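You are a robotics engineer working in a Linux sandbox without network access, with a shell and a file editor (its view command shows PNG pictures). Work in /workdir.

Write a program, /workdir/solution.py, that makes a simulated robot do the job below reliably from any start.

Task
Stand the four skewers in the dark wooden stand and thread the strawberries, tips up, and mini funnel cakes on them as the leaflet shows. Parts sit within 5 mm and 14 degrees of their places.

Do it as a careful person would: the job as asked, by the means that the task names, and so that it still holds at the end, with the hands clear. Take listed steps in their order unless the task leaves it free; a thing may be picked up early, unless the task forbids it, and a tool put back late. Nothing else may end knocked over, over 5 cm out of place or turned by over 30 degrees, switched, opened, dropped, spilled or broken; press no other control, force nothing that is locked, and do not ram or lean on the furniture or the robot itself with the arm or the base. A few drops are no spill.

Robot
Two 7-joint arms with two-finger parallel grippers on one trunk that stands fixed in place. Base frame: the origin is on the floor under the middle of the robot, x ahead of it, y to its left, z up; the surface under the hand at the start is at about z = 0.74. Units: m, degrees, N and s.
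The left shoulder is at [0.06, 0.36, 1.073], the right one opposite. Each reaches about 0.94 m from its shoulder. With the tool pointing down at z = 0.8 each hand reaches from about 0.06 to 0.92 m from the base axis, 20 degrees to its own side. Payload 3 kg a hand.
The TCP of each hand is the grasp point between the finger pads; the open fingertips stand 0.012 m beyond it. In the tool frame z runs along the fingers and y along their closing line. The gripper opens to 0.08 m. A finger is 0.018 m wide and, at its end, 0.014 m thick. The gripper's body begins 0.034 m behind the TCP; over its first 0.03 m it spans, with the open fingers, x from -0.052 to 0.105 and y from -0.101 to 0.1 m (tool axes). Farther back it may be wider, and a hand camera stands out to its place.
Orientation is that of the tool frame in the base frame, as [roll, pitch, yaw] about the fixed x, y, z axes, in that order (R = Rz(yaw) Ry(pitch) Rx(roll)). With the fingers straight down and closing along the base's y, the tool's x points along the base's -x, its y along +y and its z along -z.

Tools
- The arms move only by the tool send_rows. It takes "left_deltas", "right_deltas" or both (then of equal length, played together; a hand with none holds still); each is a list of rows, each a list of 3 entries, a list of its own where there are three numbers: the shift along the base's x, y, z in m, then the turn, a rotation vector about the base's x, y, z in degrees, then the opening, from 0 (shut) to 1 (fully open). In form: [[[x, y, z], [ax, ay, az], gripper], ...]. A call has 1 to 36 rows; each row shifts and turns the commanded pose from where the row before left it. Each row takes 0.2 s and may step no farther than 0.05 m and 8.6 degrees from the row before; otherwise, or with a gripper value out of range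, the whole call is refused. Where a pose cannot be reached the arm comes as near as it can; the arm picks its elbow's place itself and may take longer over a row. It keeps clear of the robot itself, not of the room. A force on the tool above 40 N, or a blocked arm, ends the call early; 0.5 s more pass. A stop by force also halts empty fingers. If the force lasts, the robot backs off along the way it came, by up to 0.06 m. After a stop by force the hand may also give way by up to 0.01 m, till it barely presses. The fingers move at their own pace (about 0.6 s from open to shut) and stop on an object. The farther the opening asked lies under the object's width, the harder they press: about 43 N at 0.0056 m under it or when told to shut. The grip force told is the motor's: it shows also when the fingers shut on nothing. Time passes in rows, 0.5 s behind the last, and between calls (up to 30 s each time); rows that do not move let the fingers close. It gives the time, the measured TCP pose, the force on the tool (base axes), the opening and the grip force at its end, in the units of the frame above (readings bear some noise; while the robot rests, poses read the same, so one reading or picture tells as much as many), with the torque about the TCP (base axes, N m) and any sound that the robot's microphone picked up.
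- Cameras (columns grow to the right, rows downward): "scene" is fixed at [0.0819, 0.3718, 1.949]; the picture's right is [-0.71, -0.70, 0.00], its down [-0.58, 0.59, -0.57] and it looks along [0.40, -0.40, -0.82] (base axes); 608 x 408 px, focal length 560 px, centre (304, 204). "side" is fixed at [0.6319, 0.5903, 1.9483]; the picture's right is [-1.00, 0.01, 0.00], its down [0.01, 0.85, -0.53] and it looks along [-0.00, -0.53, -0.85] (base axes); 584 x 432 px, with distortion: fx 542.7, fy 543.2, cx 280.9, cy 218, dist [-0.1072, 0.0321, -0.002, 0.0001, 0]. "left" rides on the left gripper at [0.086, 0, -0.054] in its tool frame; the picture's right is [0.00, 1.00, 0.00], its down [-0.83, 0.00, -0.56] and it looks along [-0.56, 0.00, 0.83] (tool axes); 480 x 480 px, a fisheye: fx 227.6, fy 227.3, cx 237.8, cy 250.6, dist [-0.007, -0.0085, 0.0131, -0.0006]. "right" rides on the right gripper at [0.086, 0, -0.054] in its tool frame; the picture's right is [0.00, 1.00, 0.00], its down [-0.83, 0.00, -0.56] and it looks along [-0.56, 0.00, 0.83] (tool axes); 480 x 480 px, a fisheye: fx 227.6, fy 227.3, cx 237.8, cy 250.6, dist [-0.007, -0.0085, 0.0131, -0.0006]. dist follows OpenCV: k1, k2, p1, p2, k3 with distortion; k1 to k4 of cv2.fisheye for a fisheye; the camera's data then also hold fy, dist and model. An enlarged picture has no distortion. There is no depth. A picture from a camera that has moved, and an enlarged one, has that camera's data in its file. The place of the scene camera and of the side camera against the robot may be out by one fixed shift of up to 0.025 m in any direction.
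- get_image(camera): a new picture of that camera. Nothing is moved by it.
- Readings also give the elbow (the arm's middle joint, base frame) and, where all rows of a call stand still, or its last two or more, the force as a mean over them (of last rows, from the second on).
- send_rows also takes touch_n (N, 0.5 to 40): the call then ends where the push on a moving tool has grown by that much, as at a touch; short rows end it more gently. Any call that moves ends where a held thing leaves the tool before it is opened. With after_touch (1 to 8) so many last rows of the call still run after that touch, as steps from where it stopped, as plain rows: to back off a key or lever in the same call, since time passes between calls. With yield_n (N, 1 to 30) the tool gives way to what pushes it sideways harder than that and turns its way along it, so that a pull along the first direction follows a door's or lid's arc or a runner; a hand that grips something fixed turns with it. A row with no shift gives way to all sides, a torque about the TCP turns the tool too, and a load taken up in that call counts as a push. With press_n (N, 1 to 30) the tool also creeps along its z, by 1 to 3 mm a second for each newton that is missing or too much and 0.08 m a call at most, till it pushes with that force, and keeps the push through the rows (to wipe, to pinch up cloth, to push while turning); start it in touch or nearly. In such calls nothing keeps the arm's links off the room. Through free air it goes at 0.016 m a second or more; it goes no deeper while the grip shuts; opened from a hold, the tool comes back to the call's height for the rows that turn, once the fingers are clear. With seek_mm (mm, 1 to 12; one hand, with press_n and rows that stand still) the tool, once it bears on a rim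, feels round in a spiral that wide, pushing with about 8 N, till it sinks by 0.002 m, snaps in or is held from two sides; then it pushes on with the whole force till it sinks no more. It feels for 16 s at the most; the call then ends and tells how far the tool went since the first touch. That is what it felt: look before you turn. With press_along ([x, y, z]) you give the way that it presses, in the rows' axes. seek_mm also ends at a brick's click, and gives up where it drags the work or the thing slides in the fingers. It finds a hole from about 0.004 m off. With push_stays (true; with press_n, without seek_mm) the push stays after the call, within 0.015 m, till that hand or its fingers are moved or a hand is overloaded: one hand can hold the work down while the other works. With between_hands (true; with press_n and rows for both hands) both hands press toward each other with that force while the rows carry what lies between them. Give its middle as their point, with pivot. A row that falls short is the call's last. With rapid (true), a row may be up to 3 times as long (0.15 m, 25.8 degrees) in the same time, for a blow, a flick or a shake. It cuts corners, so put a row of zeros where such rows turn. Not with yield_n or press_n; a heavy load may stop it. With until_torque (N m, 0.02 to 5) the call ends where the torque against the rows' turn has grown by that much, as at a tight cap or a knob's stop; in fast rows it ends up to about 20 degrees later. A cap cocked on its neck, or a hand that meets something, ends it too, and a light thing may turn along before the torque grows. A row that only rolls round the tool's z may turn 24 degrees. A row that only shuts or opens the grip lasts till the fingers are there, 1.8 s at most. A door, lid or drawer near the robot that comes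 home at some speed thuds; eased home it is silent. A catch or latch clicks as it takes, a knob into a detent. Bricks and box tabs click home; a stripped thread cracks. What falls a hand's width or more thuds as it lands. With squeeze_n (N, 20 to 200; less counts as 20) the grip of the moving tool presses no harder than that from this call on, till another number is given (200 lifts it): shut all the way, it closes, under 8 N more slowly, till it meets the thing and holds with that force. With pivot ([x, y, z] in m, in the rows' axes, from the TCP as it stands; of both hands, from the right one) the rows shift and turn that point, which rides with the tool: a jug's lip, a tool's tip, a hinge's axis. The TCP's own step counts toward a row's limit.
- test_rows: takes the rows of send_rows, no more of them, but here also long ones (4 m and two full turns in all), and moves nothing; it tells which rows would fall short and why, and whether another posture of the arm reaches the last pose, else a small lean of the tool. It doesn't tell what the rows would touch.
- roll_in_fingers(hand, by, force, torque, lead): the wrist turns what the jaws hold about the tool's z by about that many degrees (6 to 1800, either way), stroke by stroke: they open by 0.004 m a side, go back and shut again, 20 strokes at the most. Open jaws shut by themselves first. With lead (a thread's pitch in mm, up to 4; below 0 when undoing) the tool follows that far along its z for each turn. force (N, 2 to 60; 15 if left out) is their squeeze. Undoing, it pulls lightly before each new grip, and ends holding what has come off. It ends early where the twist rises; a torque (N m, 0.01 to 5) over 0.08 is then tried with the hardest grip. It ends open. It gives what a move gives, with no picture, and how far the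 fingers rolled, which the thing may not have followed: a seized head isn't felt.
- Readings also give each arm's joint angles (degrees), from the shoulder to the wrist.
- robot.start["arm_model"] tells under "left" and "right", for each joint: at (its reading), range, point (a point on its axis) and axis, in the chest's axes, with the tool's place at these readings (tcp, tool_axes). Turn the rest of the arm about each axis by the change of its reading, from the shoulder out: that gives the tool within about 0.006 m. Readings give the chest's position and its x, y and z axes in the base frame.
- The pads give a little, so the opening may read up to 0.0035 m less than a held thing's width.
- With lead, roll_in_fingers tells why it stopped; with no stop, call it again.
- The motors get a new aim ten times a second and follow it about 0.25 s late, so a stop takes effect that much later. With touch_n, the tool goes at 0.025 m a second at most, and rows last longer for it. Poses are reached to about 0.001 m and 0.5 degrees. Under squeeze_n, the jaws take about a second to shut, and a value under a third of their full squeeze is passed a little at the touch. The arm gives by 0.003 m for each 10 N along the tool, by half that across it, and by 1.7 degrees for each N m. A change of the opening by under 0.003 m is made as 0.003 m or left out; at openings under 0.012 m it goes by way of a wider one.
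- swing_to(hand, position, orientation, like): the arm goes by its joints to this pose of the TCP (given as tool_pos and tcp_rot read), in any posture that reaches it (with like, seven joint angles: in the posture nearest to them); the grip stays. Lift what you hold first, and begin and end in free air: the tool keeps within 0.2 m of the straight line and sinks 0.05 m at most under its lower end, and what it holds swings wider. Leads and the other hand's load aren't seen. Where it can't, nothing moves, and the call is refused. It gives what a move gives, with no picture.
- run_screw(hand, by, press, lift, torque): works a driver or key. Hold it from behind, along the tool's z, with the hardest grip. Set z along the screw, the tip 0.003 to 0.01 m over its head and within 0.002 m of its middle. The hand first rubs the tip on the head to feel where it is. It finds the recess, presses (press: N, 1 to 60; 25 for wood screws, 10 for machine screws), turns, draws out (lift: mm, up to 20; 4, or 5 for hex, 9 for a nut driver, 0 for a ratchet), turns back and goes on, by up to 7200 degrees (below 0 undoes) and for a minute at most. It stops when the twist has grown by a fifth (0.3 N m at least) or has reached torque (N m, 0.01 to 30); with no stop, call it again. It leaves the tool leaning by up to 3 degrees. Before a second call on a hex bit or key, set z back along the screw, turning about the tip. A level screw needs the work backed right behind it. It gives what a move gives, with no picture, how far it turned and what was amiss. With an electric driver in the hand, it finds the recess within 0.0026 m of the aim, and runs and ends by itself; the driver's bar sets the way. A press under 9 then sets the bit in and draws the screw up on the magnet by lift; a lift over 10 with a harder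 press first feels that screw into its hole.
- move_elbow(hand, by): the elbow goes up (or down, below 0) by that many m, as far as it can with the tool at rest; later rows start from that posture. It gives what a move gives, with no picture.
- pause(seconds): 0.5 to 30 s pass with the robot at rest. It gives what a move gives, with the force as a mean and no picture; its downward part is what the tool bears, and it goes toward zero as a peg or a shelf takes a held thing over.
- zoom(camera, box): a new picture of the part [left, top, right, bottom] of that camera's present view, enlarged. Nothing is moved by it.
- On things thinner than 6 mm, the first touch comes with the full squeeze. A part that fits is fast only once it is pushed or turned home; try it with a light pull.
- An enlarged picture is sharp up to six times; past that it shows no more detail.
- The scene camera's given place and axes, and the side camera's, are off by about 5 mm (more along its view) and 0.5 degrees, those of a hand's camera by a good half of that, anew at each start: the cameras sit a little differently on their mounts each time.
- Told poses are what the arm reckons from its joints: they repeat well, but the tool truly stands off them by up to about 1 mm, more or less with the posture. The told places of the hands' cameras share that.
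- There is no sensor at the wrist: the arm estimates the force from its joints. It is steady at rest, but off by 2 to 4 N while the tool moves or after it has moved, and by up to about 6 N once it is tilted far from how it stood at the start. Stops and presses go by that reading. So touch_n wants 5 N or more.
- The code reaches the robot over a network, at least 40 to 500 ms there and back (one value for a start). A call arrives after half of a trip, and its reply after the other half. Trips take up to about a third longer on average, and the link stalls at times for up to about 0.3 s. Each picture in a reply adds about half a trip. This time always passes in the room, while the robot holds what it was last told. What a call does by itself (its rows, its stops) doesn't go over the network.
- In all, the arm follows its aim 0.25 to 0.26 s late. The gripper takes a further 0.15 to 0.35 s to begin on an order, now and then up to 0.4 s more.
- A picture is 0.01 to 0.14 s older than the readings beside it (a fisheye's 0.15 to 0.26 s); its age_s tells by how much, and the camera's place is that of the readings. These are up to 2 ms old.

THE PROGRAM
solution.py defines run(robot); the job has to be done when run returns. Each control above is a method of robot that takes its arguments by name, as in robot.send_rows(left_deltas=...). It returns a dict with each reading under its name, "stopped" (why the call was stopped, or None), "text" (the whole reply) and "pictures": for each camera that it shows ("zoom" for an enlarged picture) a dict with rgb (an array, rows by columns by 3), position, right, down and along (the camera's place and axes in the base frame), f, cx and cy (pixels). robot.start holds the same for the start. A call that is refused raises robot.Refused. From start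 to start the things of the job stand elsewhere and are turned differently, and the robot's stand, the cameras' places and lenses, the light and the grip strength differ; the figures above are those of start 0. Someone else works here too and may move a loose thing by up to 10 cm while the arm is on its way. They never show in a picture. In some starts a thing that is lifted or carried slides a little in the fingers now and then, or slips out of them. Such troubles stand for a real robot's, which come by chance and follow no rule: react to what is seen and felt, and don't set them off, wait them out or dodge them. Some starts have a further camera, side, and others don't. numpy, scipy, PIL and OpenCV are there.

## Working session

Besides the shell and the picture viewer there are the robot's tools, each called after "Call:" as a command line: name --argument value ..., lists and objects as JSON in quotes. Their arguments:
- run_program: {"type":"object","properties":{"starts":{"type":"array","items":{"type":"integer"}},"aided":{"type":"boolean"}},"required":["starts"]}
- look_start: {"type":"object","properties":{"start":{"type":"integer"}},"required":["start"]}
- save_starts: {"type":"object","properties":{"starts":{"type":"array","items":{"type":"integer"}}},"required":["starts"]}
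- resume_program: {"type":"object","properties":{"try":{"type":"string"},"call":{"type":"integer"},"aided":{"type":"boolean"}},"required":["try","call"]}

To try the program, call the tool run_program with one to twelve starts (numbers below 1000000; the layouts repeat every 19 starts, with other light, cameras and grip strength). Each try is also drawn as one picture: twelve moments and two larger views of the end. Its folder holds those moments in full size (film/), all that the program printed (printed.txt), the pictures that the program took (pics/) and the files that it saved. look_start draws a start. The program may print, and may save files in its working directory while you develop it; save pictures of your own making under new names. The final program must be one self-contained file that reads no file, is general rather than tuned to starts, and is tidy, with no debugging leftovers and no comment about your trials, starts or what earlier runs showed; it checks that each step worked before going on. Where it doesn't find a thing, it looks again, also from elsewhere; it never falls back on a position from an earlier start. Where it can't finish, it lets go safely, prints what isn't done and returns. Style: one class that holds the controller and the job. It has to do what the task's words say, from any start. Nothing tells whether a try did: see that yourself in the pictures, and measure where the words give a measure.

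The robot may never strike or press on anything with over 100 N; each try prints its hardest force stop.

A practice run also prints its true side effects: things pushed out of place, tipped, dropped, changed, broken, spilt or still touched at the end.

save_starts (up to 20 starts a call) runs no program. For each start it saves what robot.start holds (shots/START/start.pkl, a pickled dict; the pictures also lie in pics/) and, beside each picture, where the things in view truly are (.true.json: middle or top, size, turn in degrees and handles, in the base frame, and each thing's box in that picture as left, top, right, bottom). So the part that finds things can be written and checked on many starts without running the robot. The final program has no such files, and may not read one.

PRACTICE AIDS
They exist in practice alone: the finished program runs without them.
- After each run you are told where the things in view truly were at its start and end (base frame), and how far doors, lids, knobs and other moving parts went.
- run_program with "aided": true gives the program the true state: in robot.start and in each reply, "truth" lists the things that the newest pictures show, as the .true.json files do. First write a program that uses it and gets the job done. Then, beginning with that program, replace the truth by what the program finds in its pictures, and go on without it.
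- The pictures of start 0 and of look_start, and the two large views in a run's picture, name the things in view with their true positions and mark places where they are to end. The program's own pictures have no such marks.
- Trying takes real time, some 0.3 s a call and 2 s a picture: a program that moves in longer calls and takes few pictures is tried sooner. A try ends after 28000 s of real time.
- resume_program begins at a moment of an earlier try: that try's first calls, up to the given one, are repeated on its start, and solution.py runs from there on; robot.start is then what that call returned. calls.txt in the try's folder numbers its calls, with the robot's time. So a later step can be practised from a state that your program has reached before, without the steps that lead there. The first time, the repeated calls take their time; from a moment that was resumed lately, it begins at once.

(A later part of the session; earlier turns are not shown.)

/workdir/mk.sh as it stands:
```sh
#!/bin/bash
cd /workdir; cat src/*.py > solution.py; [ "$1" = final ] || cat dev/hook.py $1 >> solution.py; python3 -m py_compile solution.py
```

Call:
run_program --starts '[3,4,6,8,26,28,33,35]' --aided true

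```text
start 3: the program ran to its end; ended at 480 s after 350 calls; force stops 0; side effects: none; picture: runs/040_start3/film.png
truly, at the start (base frame, m): bamboo skewer middle [0.55, 0.075, 0.818], turned -90.0 degrees; cored strawberry middle [0.592, 0.445, 0.756], turned -7.0 degrees; mini funnel cake middle [0.472, -0.238, 0.748], turned 162.0 degrees; cored strawberry middle [0.558, 0.166, 0.769], turned -137.0 degrees; bamboo skewer middle [0.55, 0.005, 0.818], turned -90.0 degrees; mini funnel cake middle [0.573, -0.35, 0.76], turned -94.0 degrees; cored strawberry middle [0.582, 0.29, 0.769], turned 159.0 degrees; mini funnel cake middle [0.592, -0.487, 0.748], turned -79.0 degrees; bamboo skewer middle [0.55, -0.065, 0.818], turned -90.0 degrees; mini funnel cake middle [0.608, -0.246, 0.76], turned 80.0 degrees; cored strawberry middle [0.733, 0.371, 0.769], turned 167.0 degrees; mini funnel cake middle [0.78, -0.38, 0.76], turned 33.0 degrees; bamboo skewer middle [0.55, -0.135, 0.818], turned -90.0 degrees; cored strawberry middle [0.652, 0.308, 0.769], turned 33.0 degrees; mini funnel cake middle [0.78, -0.273, 0.76], turned -48.0 degrees; cored strawberry middle [0.659, 0.38, 0.769], turned 17.0 degrees
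truly, at the end (base frame, m): bamboo skewer middle [0.69, 0.085, 0.828], turned -113.0 degrees; cored strawberry middle [0.592, 0.445, 0.756], turned -7.0 degrees; mini funnel cake middle [0.472, -0.238, 0.748], turned 162.0 degrees; cored strawberry middle [0.558, 0.166, 0.769], turned -137.0 degrees; bamboo skewer middle [0.69, 0.008, 0.828], turned -130.0 degrees; mini funnel cake middle [0.573, -0.35, 0.76], turned -94.0 degrees; cored strawberry middle [0.582, 0.29, 0.769], turned 159.0 degrees; mini funnel cake middle [0.592, -0.487, 0.748], turned -79.0 degrees; bamboo skewer middle [0.69, -0.144, 0.828], turned -105.0 degrees; mini funnel cake middle [0.608, -0.246, 0.76], turned 80.0 degrees; cored strawberry middle [0.733, 0.371, 0.769], turned 167.0 degrees; mini funnel cake middle [0.78, -0.38, 0.76], turned 33.0 degrees; bamboo skewer middle [0.69, -0.068, 0.828], turned -115.0 degrees; cored strawberry middle [0.652, 0.308, 0.769], turned 33.0 degrees; mini funnel cake middle [0.78, -0.273, 0.76], turned -48.0 degrees; cored strawberry middle [0.659, 0.38, 0.769], turned 17.0 degrees

start 4: the program ran to its end; ended at 1503 s after 850 calls; force stops 0; side effects: none; picture: runs/040_start4/film.png
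truly, at the start (base frame, m): bamboo skewer middle [0.6, 0.025, 0.818], turned -90.0 degrees; cored strawberry middle [0.646, 0.238, 0.769], turned 170.0 degrees; mini funnel cake middle [0.578, -0.289, 0.76], turned 28.0 degrees; cored strawberry middle [0.52, 0.162, 0.757], turned -179.0 degrees; bamboo skewer middle [0.6, -0.045, 0.818], turned -90.0 degrees; mini funnel cake middle [0.652, -0.373, 0.76], turned -23.0 degrees; cored strawberry middle [0.566, 0.098, 0.769], turned -132.0 degrees; mini funnel cake middle [0.648, -0.474, 0.76], turned -90.0 degrees; bamboo skewer middle [0.6, -0.115, 0.818], turned -90.0 degrees; mini funnel cake middle [0.831, -0.359, 0.76], turned 70.0 degrees; cored strawberry middle [0.667, 0.303, 0.769], turned -28.0 degrees; mini funnel cake middle [0.74, -0.349, 0.76], turned -166.0 degrees; bamboo skewer middle [0.6, -0.185, 0.818], turned -90.0 degrees; cored strawberry middle [0.767, 0.175, 0.769], turned -101.0 degrees; mini funnel cake middle [0.772, -0.485, 0.76], turned 71.0 degrees; cored strawberry middle [0.789, 0.275, 0.769], turned 0.0 degrees
truly, at the end (base frame, m): bamboo skewer middle [0.801, -0.028, 0.784], turned -165.0 degrees; cored strawberry middle [0.646, 0.238, 0.769], turned 170.0 degrees; mini funnel cake middle [0.578, -0.289, 0.76], turned 28.0 degrees; cored strawberry middle [0.52, 0.162, 0.757], turned -179.0 degrees; bamboo skewer middle [0.74, 0.035, 0.828], turned -85.0 degrees; mini funnel cake middle [0.652, -0.373, 0.76], turned -23.0 degrees; cored strawberry middle [0.566, 0.098, 0.769], turned -132.0 degrees; mini funnel cake middle [0.648, -0.474, 0.76], turned -90.0 degrees; bamboo skewer middle [0.74, -0.118, 0.828], turned -35.0 degrees; mini funnel cake middle [0.831, -0.359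, 0.76], turned 70.0 degrees; cored strawberry middle [0.667, 0.303, 0.769], turned -28.0 degrees; mini funnel cake middle [0.74, -0.349, 0.76], turned -166.0 degrees; bamboo skewer middle [0.74, -0.041, 0.828], turned -53.0 degrees; cored strawberry middle [0.767, 0.175, 0.769], turned -101.0 degrees; mini funnel cake middle [0.772, -0.485, 0.76], turned 71.0 degrees; cored strawberry middle [0.789, 0.275, 0.769], turned 0.0 degrees

start 6: the program ran to its end; ended at 922 s after 602 calls; force stops 0; side effects: none; picture: runs/040_start6/film.png
truly, at the start (base frame, m): bamboo skewer middle [0.55, 0.025, 0.818], turned -90.0 degrees; cored strawberry middle [0.588, 0.297, 0.769], turned -175.0 degrees; mini funnel cake middle [0.579, -0.267, 0.76], turned 159.0 degrees; cored strawberry middle [0.471, 0.107, 0.757], turned -102.0 degrees; bamboo skewer middle [0.55, -0.045, 0.818], turned -90.0 degrees; mini funnel cake middle [0.602, -0.373, 0.76], turned -23.0 degrees; cored strawberry middle [0.531, 0.135, 0.769], turned 114.0 degrees; mini funnel cake middle [0.595, -0.451, 0.76], turned 44.0 degrees; bamboo skewer middle [0.55, -0.115, 0.818], turned -90.0 degrees; mini funnel cake middle [0.779, -0.307, 0.76], turned 59.0 degrees; cored strawberry middle [0.76, 0.171, 0.769], turned -17.0 degrees; mini funnel cake middle [0.69, -0.379, 0.76], turned 178.0 degrees; bamboo skewer middle [0.55, -0.185, 0.818], turned -90.0 degrees; cored strawberry middle [0.675, 0.222, 0.769], turned 57.0 degrees; mini funnel cake middle [0.744, -0.457, 0.76], turned 105.0 degrees; cored strawberry middle [0.681, 0.336, 0.769], turned -172.0 degrees
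truly, at the end (base frame, m): bamboo skewer middle [0.69, 0.034, 0.828], turned -107.0 degrees; cored strawberry middle [0.588, 0.297, 0.769], turned -175.0 degrees; mini funnel cake middle [0.579, -0.267, 0.76], turned 159.0 degrees; cored strawberry middle [0.471, 0.107, 0.757], turned -102.0 degrees; bamboo skewer middle [0.69, -0.042, 0.828], turned -117.0 degrees; mini funnel cake middle [0.602, -0.373, 0.76], turned -23.0 degrees; cored strawberry middle [0.531, 0.135, 0.769], turned 114.0 degrees; mini funnel cake middle [0.595, -0.451, 0.76], turned 44.0 degrees; bamboo skewer middle [0.69, -0.118, 0.828], turned -125.0 degrees; mini funnel cake middle [0.779, -0.307, 0.76], turned 59.0 degrees; cored strawberry middle [0.76, 0.171, 0.769], turned -17.0 degrees; mini funnel cake middle [0.69, -0.379, 0.76], turned 178.0 degrees; bamboo skewer middle [0.772, -0.277, 0.761], turned 99.0 degrees; cored strawberry middle [0.675, 0.222, 0.769], turned 57.0 degrees; mini funnel cake middle [0.744, -0.457, 0.76], turned 105.0 degrees; cored strawberry middle [0.681, 0.336, 0.769], turned -172.0 degrees

start 8: the program ran to its end; ended at 839 s after 649 calls; force stops 0; side effects: none; picture: runs/040_start8/film.png
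truly, at the start (base frame, m): bamboo skewer middle [0.55, -0.125, 0.818], turned -90.0 degrees; cored strawberry middle [0.604, 0.079, 0.769], turned 176.0 degrees; mini funnel cake middle [0.507, -0.441, 0.76], turned -32.0 degrees; cored strawberry middle [0.457, -0.011, 0.756], turned -100.0 degrees; bamboo skewer middle [0.55, -0.195, 0.818], turned -90.0 degrees; mini funnel cake middle [0.556, -0.516, 0.76], turned -90.0 degrees; cored strawberry middle [0.601, 0.181, 0.769], turned 134.0 degrees; mini funnel cake middle [0.582, -0.675, 0.755], turned 55.0 degrees; bamboo skewer middle [0.55, -0.265, 0.818], turned -90.0 degrees; mini funnel cake middle [0.684, -0.512, 0.76], turned 126.0 degrees; cored strawberry middle [0.629, 0.024, 0.769], turned 170.0 degrees; mini funnel cake middle [0.788, -0.54, 0.76], turned 31.0 degrees; bamboo skewer middle [0.55, -0.335, 0.818], turned -90.0 degrees; cored strawberry middle [0.79, 0.029, 0.769], turned -150.0 degrees; mini funnel cake middle [0.724, -0.622, 0.76], turned 163.0 degrees; cored strawberry middle [0.69, 0.087, 0.769], turned 50.0 degrees
truly, at the end (base frame, m): bamboo skewer middle [0.69, -0.116, 0.828], turned -70.0 degrees; cored strawberry middle [0.604, 0.079, 0.769], turned 176.0 degrees; mini funnel cake middle [0.507, -0.441, 0.76], turned -32.0 degrees; cored strawberry middle [0.457, -0.011, 0.756], turned -100.0 degrees; bamboo skewer middle [0.69, -0.192, 0.828], turned -69.0 degrees; mini funnel cake middle [0.556, -0.516, 0.76], turned -90.0 degrees; cored strawberry middle [0.601, 0.181, 0.769], turned 134.0 degrees; mini funnel cake middle [0.582, -0.675, 0.755], turned 55.0 degrees; bamboo skewer middle [0.535, -0.127, 0.762], turned 51.0 degrees; mini funnel cake middle [0.684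, -0.512, 0.76], turned 126.0 degrees; cored strawberry middle [0.629, 0.024, 0.769], turned 170.0 degrees; mini funnel cake middle [0.788, -0.54, 0.76], turned 31.0 degrees; bamboo skewer middle [0.69, -0.267, 0.828], turned -55.0 degrees; cored strawberry middle [0.79, 0.029, 0.769], turned -150.0 degrees; mini funnel cake middle [0.724, -0.622, 0.76], turned 163.0 degrees; cored strawberry middle [0.69, 0.087, 0.769], turned 50.0 degrees

start 26: the program ran to its end; ended at 570 s after 373 calls; force stops 0; side effects: none; picture: runs/040_start26/film.png
truly, at the start (base frame, m): bamboo skewer middle [0.6, 0.025, 0.818], turned -90.0 degrees; cored strawberry middle [0.585, 0.101, 0.769], turned 165.0 degrees; mini funnel cake middle [0.522, -0.245, 0.748], turned -61.0 degrees; cored strawberry middle [0.519, 0.13, 0.757], turned -108.0 degrees; bamboo skewer middle [0.6, -0.045, 0.818], turned -90.0 degrees; mini funnel cake middle [0.646, -0.426, 0.76], turned -18.0 degrees; cored strawberry middle [0.649, 0.267, 0.769], turned -62.0 degrees; mini funnel cake middle [0.624, -0.522, 0.756], turned 3.0 degrees; bamboo skewer middle [0.6, -0.115, 0.818], turned -90.0 degrees; mini funnel cake middle [0.736, -0.348, 0.76], turned 81.0 degrees; cored strawberry middle [0.707, 0.395, 0.756], turned 0.0 degrees; mini funnel cake middle [0.843, -0.371, 0.76], turned 127.0 degrees; bamboo skewer middle [0.6, -0.185, 0.818], turned -90.0 degrees; cored strawberry middle [0.748, 0.181, 0.769], turned 9.0 degrees; mini funnel cake middle [0.734, -0.439, 0.76], turned -109.0 degrees; cored strawberry middle [0.822, 0.294, 0.769], turned -44.0 degrees
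truly, at the end (base frame, m): bamboo skewer middle [0.74, -0.194, 0.828], turned -75.0 degrees; cored strawberry middle [0.585, 0.101, 0.769], turned 165.0 degrees; mini funnel cake middle [0.522, -0.245, 0.748], turned -61.0 degrees; cored strawberry middle [0.519, 0.13, 0.757], turned -108.0 degrees; bamboo skewer middle [0.74, 0.034, 0.828], turned -115.0 degrees; mini funnel cake middle [0.646, -0.426, 0.76], turned -18.0 degrees; cored strawberry middle [0.649, 0.267, 0.769], turned -62.0 degrees; mini funnel cake middle [0.624, -0.522, 0.756], turned 3.0 degrees; bamboo skewer middle [0.74, -0.042, 0.828], turned -74.0 degrees; mini funnel cake middle [0.736, -0.348, 0.76], turned 81.0 degrees; cored strawberry middle [0.707, 0.395, 0.756], turned 0.0 degrees; mini funnel cake middle [0.843, -0.371, 0.76], turned 127.0 degrees; bamboo skewer middle [0.74, -0.118, 0.828], turned -105.0 degrees; cored strawberry middle [0.748, 0.181, 0.769], turned 9.0 degrees; mini funnel cake middle [0.734, -0.439, 0.76], turned -109.0 degrees; cored strawberry middle [0.822, 0.294, 0.769], turned -44.0 degrees

start 28: the program ran to its end; ended at 977 s after 752 calls; force stops 0; side effects: none; picture: runs/040_start28/film.png
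truly, at the start (base frame, m): bamboo skewer middle [0.55, -0.075, 0.818], turned -90.0 degrees; cored strawberry middle [0.602, 0.096, 0.769], turned 47.0 degrees; mini funnel cake middle [0.494, -0.364, 0.758], turned 4.0 degrees; cored strawberry middle [0.454, -0.013, 0.757], turned -27.0 degrees; bamboo skewer middle [0.55, -0.145, 0.818], turned -90.0 degrees; mini funnel cake middle [0.496, -0.453, 0.759], turned -13.0 degrees; cored strawberry middle [0.577, 0.01, 0.769], turned 145.0 degrees; mini funnel cake middle [0.555, -0.599, 0.76], turned -150.0 degrees; bamboo skewer middle [0.55, -0.215, 0.818], turned -90.0 degrees; mini funnel cake middle [0.769, -0.402, 0.76], turned 28.0 degrees; cored strawberry middle [0.696, 0.191, 0.769], turned -170.0 degrees; mini funnel cake middle [0.733, -0.621, 0.756], turned -54.0 degrees; bamboo skewer middle [0.55, -0.285, 0.818], turned -90.0 degrees; cored strawberry middle [0.64, 0.177, 0.769], turned -87.0 degrees; mini funnel cake middle [0.783, -0.498, 0.76], turned 44.0 degrees; cored strawberry middle [0.786, 0.235, 0.769], turned 88.0 degrees
truly, at the end (base frame, m): bamboo skewer middle [0.69, -0.066, 0.828], turned -95.0 degrees; cored strawberry middle [0.602, 0.096, 0.769], turned 47.0 degrees; mini funnel cake middle [0.494, -0.364, 0.758], turned 4.0 degrees; cored strawberry middle [0.454, -0.013, 0.757], turned -27.0 degrees; bamboo skewer middle [0.69, -0.142, 0.828], turned 135.0 degrees; mini funnel cake middle [0.496, -0.453, 0.759], turned -13.0 degrees; cored strawberry middle [0.577, 0.01, 0.769], turned 145.0 degrees; mini funnel cake middle [0.555, -0.599, 0.76], turned -150.0 degrees; bamboo skewer middle [0.69, -0.218, 0.828], turned -104.0 degrees; mini funnel cake middle [0.769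, -0.402, 0.76], turned 28.0 degrees; cored strawberry middle [0.696, 0.191, 0.769], turned -170.0 degrees; mini funnel cake middle [0.733, -0.622, 0.756], turned -54.0 degrees; bamboo skewer middle [0.824, -0.114, 0.758], turned 7.0 degrees; cored strawberry middle [0.64, 0.177, 0.769], turned -87.0 degrees; mini funnel cake middle [0.783, -0.498, 0.76], turned 44.0 degrees; cored strawberry middle [0.786, 0.235, 0.769], turned 87.0 degrees

start 33: the program ran to its end; ended at 446 s after 317 calls; force stops 0; side effects: none; picture: runs/040_start33/film.png
truly, at the start (base frame, m): bamboo skewer middle [0.55, 0.075, 0.818], turned -90.0 degrees; cored strawberry middle [0.594, 0.443, 0.756], turned -35.0 degrees; mini funnel cake middle [0.559, -0.214, 0.76], turned 30.0 degrees; cored strawberry middle [0.52, 0.136, 0.769], turned 70.0 degrees; bamboo skewer middle [0.55, 0.005, 0.818], turned -90.0 degrees; mini funnel cake middle [0.582, -0.36, 0.76], turned -13.0 degrees; cored strawberry middle [0.57, 0.194, 0.769], turned 90.0 degrees; mini funnel cake middle [0.605, -0.449, 0.76], turned -120.0 degrees; bamboo skewer middle [0.55, -0.065, 0.818], turned -90.0 degrees; mini funnel cake middle [0.785, -0.284, 0.76], turned -2.0 degrees; cored strawberry middle [0.679, 0.231, 0.769], turned -147.0 degrees; mini funnel cake middle [0.725, -0.356, 0.76], turned -105.0 degrees; bamboo skewer middle [0.55, -0.135, 0.818], turned -90.0 degrees; cored strawberry middle [0.774, 0.215, 0.769], turned 143.0 degrees; mini funnel cake middle [0.783, -0.449, 0.76], turned -55.0 degrees; cored strawberry middle [0.687, 0.298, 0.769], turned -44.0 degrees
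truly, at the end (base frame, m): bamboo skewer middle [0.69, -0.144, 0.828], turned -15.0 degrees; cored strawberry middle [0.594, 0.443, 0.756], turned -35.0 degrees; mini funnel cake middle [0.559, -0.214, 0.76], turned 30.0 degrees; cored strawberry middle [0.52, 0.136, 0.769], turned 70.0 degrees; bamboo skewer middle [0.69, 0.084, 0.828], turned -85.0 degrees; mini funnel cake middle [0.582, -0.36, 0.76], turned -13.0 degrees; cored strawberry middle [0.57, 0.194, 0.769], turned 90.0 degrees; mini funnel cake middle [0.605, -0.449, 0.76], turned -120.0 degrees; bamboo skewer middle [0.69, 0.008, 0.828], turned -74.0 degrees; mini funnel cake middle [0.785, -0.284, 0.76], turned -2.0 degrees; cored strawberry middle [0.679, 0.231, 0.769], turned -147.0 degrees; mini funnel cake middle [0.725, -0.356, 0.76], turned -105.0 degrees; bamboo skewer middle [0.69, -0.068, 0.828], turned 26.0 degrees; cored strawberry middle [0.774, 0.215, 0.769], turned 143.0 degrees; mini funnel cake middle [0.783, -0.449, 0.76], turned -55.0 degrees; cored strawberry middle [0.687, 0.298, 0.769], turned -44.0 degrees

start 35: the program ran to its end; ended at 897 s after 600 calls; force stops 0; side effects: none; picture: runs/040_start35/film.png
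truly, at the start (base frame, m): bamboo skewer middle [0.55, 0.075, 0.818], turned -90.0 degrees; cored strawberry middle [0.485, 0.115, 0.763], turned 62.0 degrees; mini funnel cake middle [0.494, -0.199, 0.758], turned -3.0 degrees; cored strawberry middle [0.478, 0.232, 0.757], turned 141.0 degrees; bamboo skewer middle [0.55, 0.005, 0.818], turned -90.0 degrees; mini funnel cake middle [0.575, -0.314, 0.76], turned 71.0 degrees; cored strawberry middle [0.582, 0.36, 0.769], turned -12.0 degrees; mini funnel cake middle [0.585, -0.465, 0.758], turned -116.0 degrees; bamboo skewer middle [0.55, -0.065, 0.818], turned -90.0 degrees; mini funnel cake middle [0.764, -0.301, 0.76], turned 163.0 degrees; cored strawberry middle [0.726, 0.211, 0.769], turned 87.0 degrees; mini funnel cake middle [0.677, -0.284, 0.76], turned -27.0 degrees; bamboo skewer middle [0.55, -0.135, 0.818], turned -90.0 degrees; cored strawberry middle [0.757, 0.282, 0.769], turned 93.0 degrees; mini funnel cake middle [0.722, -0.451, 0.76], turned -85.0 degrees; cored strawberry middle [0.625, 0.274, 0.769], turned 2.0 degrees
truly, at the end (base frame, m): bamboo skewer middle [0.644, 0.114, 0.762], turned 169.0 degrees; cored strawberry middle [0.485, 0.115, 0.763], turned 62.0 degrees; mini funnel cake middle [0.494, -0.199, 0.758], turned -3.0 degrees; cored strawberry middle [0.478, 0.232, 0.757], turned 141.0 degrees; bamboo skewer middle [0.69, 0.085, 0.828], turned -55.0 degrees; mini funnel cake middle [0.575, -0.314, 0.76], turned 71.0 degrees; cored strawberry middle [0.582, 0.36, 0.769], turned -12.0 degrees; mini funnel cake middle [0.585, -0.465, 0.758], turned -115.0 degrees; bamboo skewer middle [0.69, 0.008, 0.828], turned -74.0 degrees; mini funnel cake middle [0.764, -0.301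, 0.76], turned 163.0 degrees; cored strawberry middle [0.726, 0.211, 0.769], turned 87.0 degrees; mini funnel cake middle [0.677, -0.284, 0.76], turned -27.0 degrees; bamboo skewer middle [0.69, -0.067, 0.828], turned -95.0 degrees; cored strawberry middle [0.757, 0.282, 0.769], turned 93.0 degrees; mini funnel cake middle [0.722, -0.451, 0.76], turned -85.0 degrees; cored strawberry middle [0.625, 0.274, 0.769], turned 2.0 degrees
```

```bash
cd /workdir; for r in runs/040_start{4,6,8,28,35}; do echo "## $r"; grep -E "PRINT|HARD|CRASH|MOVEFAIL|DROPPED|hand_over|lying fit|  plan|  confirm|set_down" $r/log.txt | grep -v "no skewer is seen\|plan [a-z]* (0.104" | cut -c1-135 | head -30; done
```

```text
## runs/040_start4
  62.9 DROPPED at [715.9  31.2 957.3]
  66.4 PRINT Setback: the skewer is not seen between the fingers
 129.1     lying fit [41, 43, 45] skewer[736.9 100.6 756.2] ax[-11.5 -49.1  27.2] g1.000 m0.19  err[-77.3  72.1   3.5] tilt 118
 129.1 PRINT Setback: the skewer is not clearly where it was seen
 235.9   confirm OK
 274.4 DROPPED at [635.6 -95.6 980.7]
 280.4 PRINT Setback: the skewer is not seen between the fingers
 350.1     lying fit [94, 96, 98] skewer[ 611.  -101.2  773.1] ax[-46.4  30.4 -14.3] g1.000 m0.63  err[ 0.5 -0.2 -0.4] tilt 104
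 350.1   plan left (0.03, -16, 19) [585.8 -78.4 783.3] yaw -125 lean [-21.2  -2.9] c8.3 -> spot tilt 90 [674.  171.2 786. ] yaw -30 lea
 375.6 set_down 
 397.4     lying fit [103, 105, 107] skewer[689.9 192.6 765.7] ax[-29.3 -49.   -4.3] g1.000 m0.63  err[ 0.1 -0.9 -0.3] tilt 97
 397.4   plan left (0.054, -95, 4) [662.3 146.4 765.6] yaw -121 lean [-0.6  0.4] c1.4 -> stand HANDOVER j [ 48.  30. -22. 101.  13.  52
 418.5 hand_over 
 440.2 PRINT Setback: there is no free way to bring the skewer to the stand
 440.2 PRINT Setback: there is no free way to bring the skewer to the stand
 440.2 PRINT Setback: there is no free way to bring the skewer to the stand
 440.2 set_down 
 537.6     lying fit [126, 128, 130] skewer[659.9 129.3 768.3] ax[ 53.3 -20.1  -6.3] g1.000 m0.64  err[ 0.2 -0.8 -1. ] tilt 97
 537.6   plan left (0.054, -105, 8) [709.3 111.7 770.2] yaw -19 lean [-9.4 -5.8] c6.0 -> stand HANDOVER j [ 11.  45.  25.  76. -20.  63
 556.2 hand_over 
 577.9 PRINT Setback: there is no free way to bring the skewer to the stand
 577.9 PRINT Setback: there is no free way to bring the skewer to the stand
 577.9 PRINT Setback: there is no free way to bring the skewer to the stand
 577.9 set_down 
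 698.2 PRINT Setback: the hole is not seen clearly
 730.2   confirm OK
 745.3     lying fit [164, 166, 168] skewer[656.1 125.8 768.8] ax[ 53.2 -20.2  -6.2] g1.000 m0.52  err[-0.6 -0.5 -0.3] tilt 97
 745.3   plan left (0.03, -24, 18) [688.2 121.4 781.9] yaw -109 lean [-20.4  14. ] c6.9 -> spot tilt 90 [609.2 153.3 785. ] yaw -105 le
 768.0 set_down 
 788.3     lying fit [173, 175, 177] skewer[582.  158.3 768.2] ax[ 55.2 -14.3  -5.9] g1.000 m0.59  err[-0.4 -0.1  0.4] tilt 97
## runs/040_start6
  68.3   confirm OK
 110.9   confirm OK
 147.0 DROPPED at [634. -98. 957.]
 150.6 PRINT Setback: the skewer is not seen between the fingers
 209.7     lying fit [67, 69, 71] skewer[ 632.3 -102.3  768.8] ax[ -4.9 -56.6  -7.1] g1.000 m0.68  err[ 0.7  0.5 -1.3] tilt 97
 209.7   plan right (0.03, 0, 18) [ 629.6 -134.1  783. ] yaw -5 lean [ 7.1 -0.6] c8.9 -> spot tilt 90 [590.8 166.  785. ] yaw 60 lean [
 228.4 set_down 
 248.8     lying fit [76, 78, 80] skewer[567.2 179.2 767.8] ax[ 49.4 -28.4  -6.1] g1.000 m0.66  err[ 1.1  0.5 -0.2] tilt 97
 248.8   plan left (0.054, -95, 4) [613.8 152.4 766.1] yaw -30 lean [0.5 0.9] c1.4 -> stand HANDOVER j [  3. -37. -30. 148. -19.  67. -
 271.1 hand_over 
 324.4   confirm OK
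 355.2 DROPPED at [ 687.6 -213.6  955.4]
 358.5 PRINT Setback: the skewer is not seen between the fingers
 417.2     lying fit [113, 115, 117] skewer[ 646.8 -263.6  787. ] ax[ 0.3 57.3 -1. ] g1.000 m0.33  err[-42.8 -79.6 -42.1] tilt 0
 417.2 PRINT Setback: the skewer is not clearly where it was seen
 474.2     lying fit [131, 133, 135] skewer[ 710.5 -295.7  768.7] ax[54.5 16.4 -6.9] g1.000 m0.58  err[ 1.2  0.2 -0.2] tilt 97
 474.2 PRINT Setback: there is no free way to take the skewer
 533.1 PRINT Setback: the skewer is not clearly where it was seen
 585.8     lying fit [167, 169, 171] skewer[ 655.5 -254.1  750.8] ax[-0.9 57.3  2. ] g1.000 m0.34  err[-35.5 -70.1 -74.9] tilt 0
 585.8 PRINT Setback: the skewer is not clearly where it was seen
 642.0     lying fit [185, 187, 189] skewer[ 722.7 -266.8  738. ] ax[-2.7 54.8 16.4] g1.000 m0.21  err[-52.4  73.3  -4.1] tilt 97
 642.0 PRINT Setback: the skewer is not clearly where it was seen
 697.5 PRINT Setback: the skewer is not clearly where it was seen
 751.5     lying fit [221, 223, 225] skewer[ 710.7 -295.6  768.9] ax[54.5 16.4 -6.9] g1.000 m0.65  err[ 1.5  0.3 -0. ] tilt 97
 751.5 PRINT Setback: there is no free way to take the skewer
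 811.7 PRINT Setback: the skewer is not clearly where it was seen
 867.5     lying fit [257, 259, 261] skewer[ 651.4 -113.5  776.3] ax[ -4.3 -56.2  10.2] g1.000 m0.33  err[-43.6 -60.2 -39.9] tilt 0
 867.5 PRINT Setback: the skewer is not clearly where it was seen
 917.7 PRINT Stopped the skewer did not get to place 4
## runs/040_start8
  61.6   confirm OK
  98.1   confirm OK
 116.8 MOVEFAIL right [ 672.1 -282.9  925.9] (array([4. , 1.9, 0. ]), np.float64(47.77704251915188), np.float64(4.406869768818751)) at 
 116.8 PRINT Setback: the right arm stopped: stopped in row 5 (right hand): the held thing left the tool; the commanded pose is now the
 164.3     lying fit [66, 68, 70] skewer[ 578.7 -266.1  756.4] ax[ 36.8 -40.4  17.1] g1.000 m0.58  err[1.1 1.3 0.1] tilt 74
 164.3 PRINT Setback: there is no free way to take the skewer
 244.3   confirm OK
 249.1     lying fit [97, 99, 101] skewer[ 579.3 -267.2  755.9] ax[ 37.  -40.4  16.7] g1.000 m0.55  err[ 2.   0.3 -0.8] tilt 74
 249.1   plan right (0.054, 95, 0) [ 614.2 -305.2  771.7] yaw 133 lean [-16.2 -14.8] c3.1 -> spot tilt 95 [428.  -79.6 753.4] yaw 60 le
 268.2 set_down 
 284.3     lying fit [106, 108, 110] skewer[455.8 -34.8 756.4] ax[-28.2 -49.2  -8.2] g1.000 m0.63  err[ 2.4  0.6 -3.1] tilt 97
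 284.3   plan left (0.054, -95, 6) [429.1 -81.4 754.6] yaw -120 lean [ 2.8 -1.6] c2.1 -> stand HANDOVER j [  6. -38. -33. 148. -21.  67
 298.1 PRINT Setback: the skewer has moved
 350.5     lying fit [125, 127, 129] skewer[455.7 -35.5 756.9] ax[-28.5 -49.2  -7.1] g1.000 m0.55  err[ 1.9 -0.2 -1.3] tilt 97
 350.5   plan left (0.054, -95, 4) [428.8 -82.  754.2] yaw -120 lean [ 1.8 -1.1] c1.4 -> stand HANDOVER j [ 12. -40. -38. 147. -25.  69
 371.2 hand_over 
 395.2 DROPPED at [530.  -87.6 958.8]
 404.4 PRINT Setback: the skewer is not seen between the fingers
 456.5     lying fit [149, 151, 153] skewer[534.9 -60.8 766.9] ax[  1.9 -57.   -5.5] g1.000 m0.53  err[ 2.2  0.5 -1.4] tilt 97
 456.5 PRINT Setback: there is no free way to take the skewer
 510.8     lying fit [167, 169, 171] skewer[533.9 -61.5 769.5] ax[  2.4 -56.8  -6.8] g1.000 m0.58  err[ 1.7  0.1 -0.3] tilt 97
 510.8 PRINT Setback: there is no free way to take the skewer
 558.6     lying fit [185, 187, 189] skewer[ 649.  -411.1  782. ] ax[-0.8 57.2  2.4] g1.000 m0.31  err[-42.  -78.1 -43.3] tilt 0
 558.6 PRINT Setback: the skewer is not clearly where it was seen
 603.5     lying fit [203, 205, 207] skewer[534.4 -61.1 769.2] ax[  2.4 -56.8  -6.8] g1.000 m0.50  err[ 2.2  0.4 -0.6] tilt 97
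 603.5 PRINT Setback: there is no free way to take the skewer
 651.9     lying fit [221, 223, 225] skewer[ 648.2 -406.3  785.4] ax[ 0.1 57.3 -0.3] g1.000 m0.36  err[-41.7 -73.3 -43. ] tilt 0
 651.9 PRINT Setback: the skewer is not clearly where it was seen
 698.2     lying fit [239, 241, 243] skewer[ 650.9 -404.   783.1] ax[  0.9  55.  -16.1] g1.000 m0.25  err[-38.1 -73.7 -63.4] tilt 0
 698.2 PRINT Setback: the skewer is not clearly where it was seen
## runs/040_start28
  63.7   confirm OK
  91.1 DROPPED at [ 636.3 -141.3  955.2]
  94.2 PRINT Setback: the skewer is not seen between the fingers
 146.0     lying fit [54, 56, 58] skewer[ 574.3 -149.4  757.1] ax[54.7  0.4 16.9] g1.000 m0.39  err[ 2.3  0.1 -5.4] tilt 65
 146.0 PRINT Setback: the skewer is not clearly where it was seen
 194.3     lying fit [72, 74, 76] skewer[ 754.8 -146.9  817.6] ax[-55.1  -1.  -15.6] g1.000 m0.20  err[56.3  0.9 17.6] tilt 65
 194.3 PRINT Setback: the skewer is not clearly where it was seen
 261.6 PRINT Setback: the hole is not seen clearly
 263.0 PRINT Setback: the hole is not seen clearly
 264.5 PRINT Setback: the hole is not seen clearly
 264.5 set_down 
 336.0 PRINT Setback: the hole is not seen clearly
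 337.5 PRINT Setback: the hole is not seen clearly
 390.3     lying fit [138, 140, 142] skewer[ 557.2 -153.5  774.3] ax[56.5  2.6  9. ] g1.000 m0.61  err[ 1.3 -0.5 -0.3] tilt 81
 390.3   plan left (0.064, -80, 0) [ 620.3 -150.6  784.4] yaw 3 lean [-0.  1.] c6.6 -> stand HANDOVER j [-20. -32. -10. 148.  -6.  63. 
 410.5 hand_over 
 457.3   confirm OK
 501.9   confirm OK
 507.1     lying fit [166, 168, 170] skewer[ 719.  -358.   772.8] ax[ 2.3 56.5 -9.1] g1.000 m0.16  err[ 31.6 -74.9 -65.7] tilt 0
 507.1 PRINT Setback: the skewer is not clearly where it was seen
 552.3     lying fit [184, 186, 188] skewer[ 646.6 -354.6  811.7] ax[  4.1  48.8 -29.7] g1.000 m0.25  err[-38.8 -80.4 -50.6] tilt 0
 552.3 PRINT Setback: the skewer is not clearly where it was seen
 597.7     lying fit [202, 204, 206] skewer[ 658.5 -350.   741.3] ax[-4.9 53.5 20. ] g1.000 m0.30  err[-37.2 -70.4 -63.7] tilt 0
 597.7 PRINT Setback: the skewer is not clearly where it was seen
 642.1     lying fit [220, 222, 224] skewer[ 654.7 -353.9  754.1] ax[-0.3 57.3  2.1] g1.000 m0.29  err[-35.7 -70.  -71.4] tilt 0
 642.1 PRINT Setback: the skewer is not clearly where it was seen
 691.0     lying fit [238, 240, 242] skewer[ 658.2 -367.1  730.9] ax[-3.1 53.3 20.8] g1.000 m0.27  err[-35.4 -87.7 -73. ] tilt 0
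 691.0 PRINT Setback: the skewer is not clearly where it was seen
 738.3 PRINT Setback: the skewer is not clearly where it was seen
 782.0     lying fit [274, 276, 278] skewer[ 775.5 -341.8  761.9] ax[-57.3   0.2   0.1] g1.000 m0.19  err[  19.5 -123.6  -66. ] tilt 0
## runs/040_start35
  56.1 DROPPED at [556.3  73.  956.5]
  59.9 PRINT Setback: the skewer is not seen between the fingers
 114.0     lying fit [41, 43, 45] skewer[629.5  50.1 768.7] ax[13.  55.3 -7.7] g1.000 m0.68  err[ 0.4 -0.2 -2.2] tilt 97
 114.0 PRINT Setback: there is no free way to take the skewer
 208.1   confirm OK
 260.3   confirm OK
 308.1   confirm OK
 314.8     lying fit [98, 100, 102] skewer[628.9  50.8 770.4] ax[13.1 55.2 -8.1] g1.000 m0.71  err[-0.1  0.4 -0.9] tilt 97
 314.8 PRINT Setback: there is no free way to take the skewer
 378.8     lying fit [116, 118, 120] skewer[629.4  50.1 770.3] ax[13.1 55.2 -7.8] g1.000 m0.68  err[ 0.4 -0.3 -0.7] tilt 97
 378.8 PRINT Setback: there is no free way to take the skewer
 438.8     lying fit [134, 136, 138] skewer[ 645.9 -210.7  788. ] ax[ 0.9 57.2 -2.2] g1.000 m0.33  err[-43.1 -77.7 -42.5] tilt 0
 438.8 PRINT Setback: the skewer is not clearly where it was seen
 500.3     lying fit [152, 154, 156] skewer[ 644.9 -204.5  798.4] ax[  2.9  55.  -15.7] g1.000 m0.24  err[-41.8 -74.1 -47.7] tilt 0
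 500.3 PRINT Setback: the skewer is not clearly where it was seen
 558.8     lying fit [170, 172, 174] skewer[641.2 133.4 794.8] ax[  4.5 -56.6  -7.7] g1.000 m0.30  err[  2.4 -45.8  23.9] tilt 97
 558.8 PRINT Setback: the skewer is not clearly where it was seen
 611.8 PRINT Setback: the skewer is not clearly where it was seen
 663.1     lying fit [206, 208, 210] skewer[629.3  50.1 770.5] ax[13.1 55.3 -7.6] g1.000 m0.64  err[ 0.3 -0.3 -0.3] tilt 97
 663.1 PRINT Setback: there is no free way to take the skewer
 725.8 PRINT Setback: the skewer is not clearly where it was seen
 787.4     lying fit [242, 244, 246] skewer[ 717.4 -201.5  742.7] ax[-0.9 53.7 20. ] g1.000 m0.20  err[ 26.3 -72.6 -62.3] tilt 0
 787.4 PRINT Setback: the skewer is not clearly where it was seen
 842.3     lying fit [260, 262, 264] skewer[ 646.2 -198.   788. ] ax[ 0.6 57.3 -2.1] g1.000 m0.37  err[-43.  -65.1 -42.4] tilt 0
 842.3 PRINT Setback: the skewer is not clearly where it was seen
 892.1 PRINT Stopped the skewer did not get to place 4
```

```bash
cd /workdir; ./mk.sh
```

```text
(no output)
```

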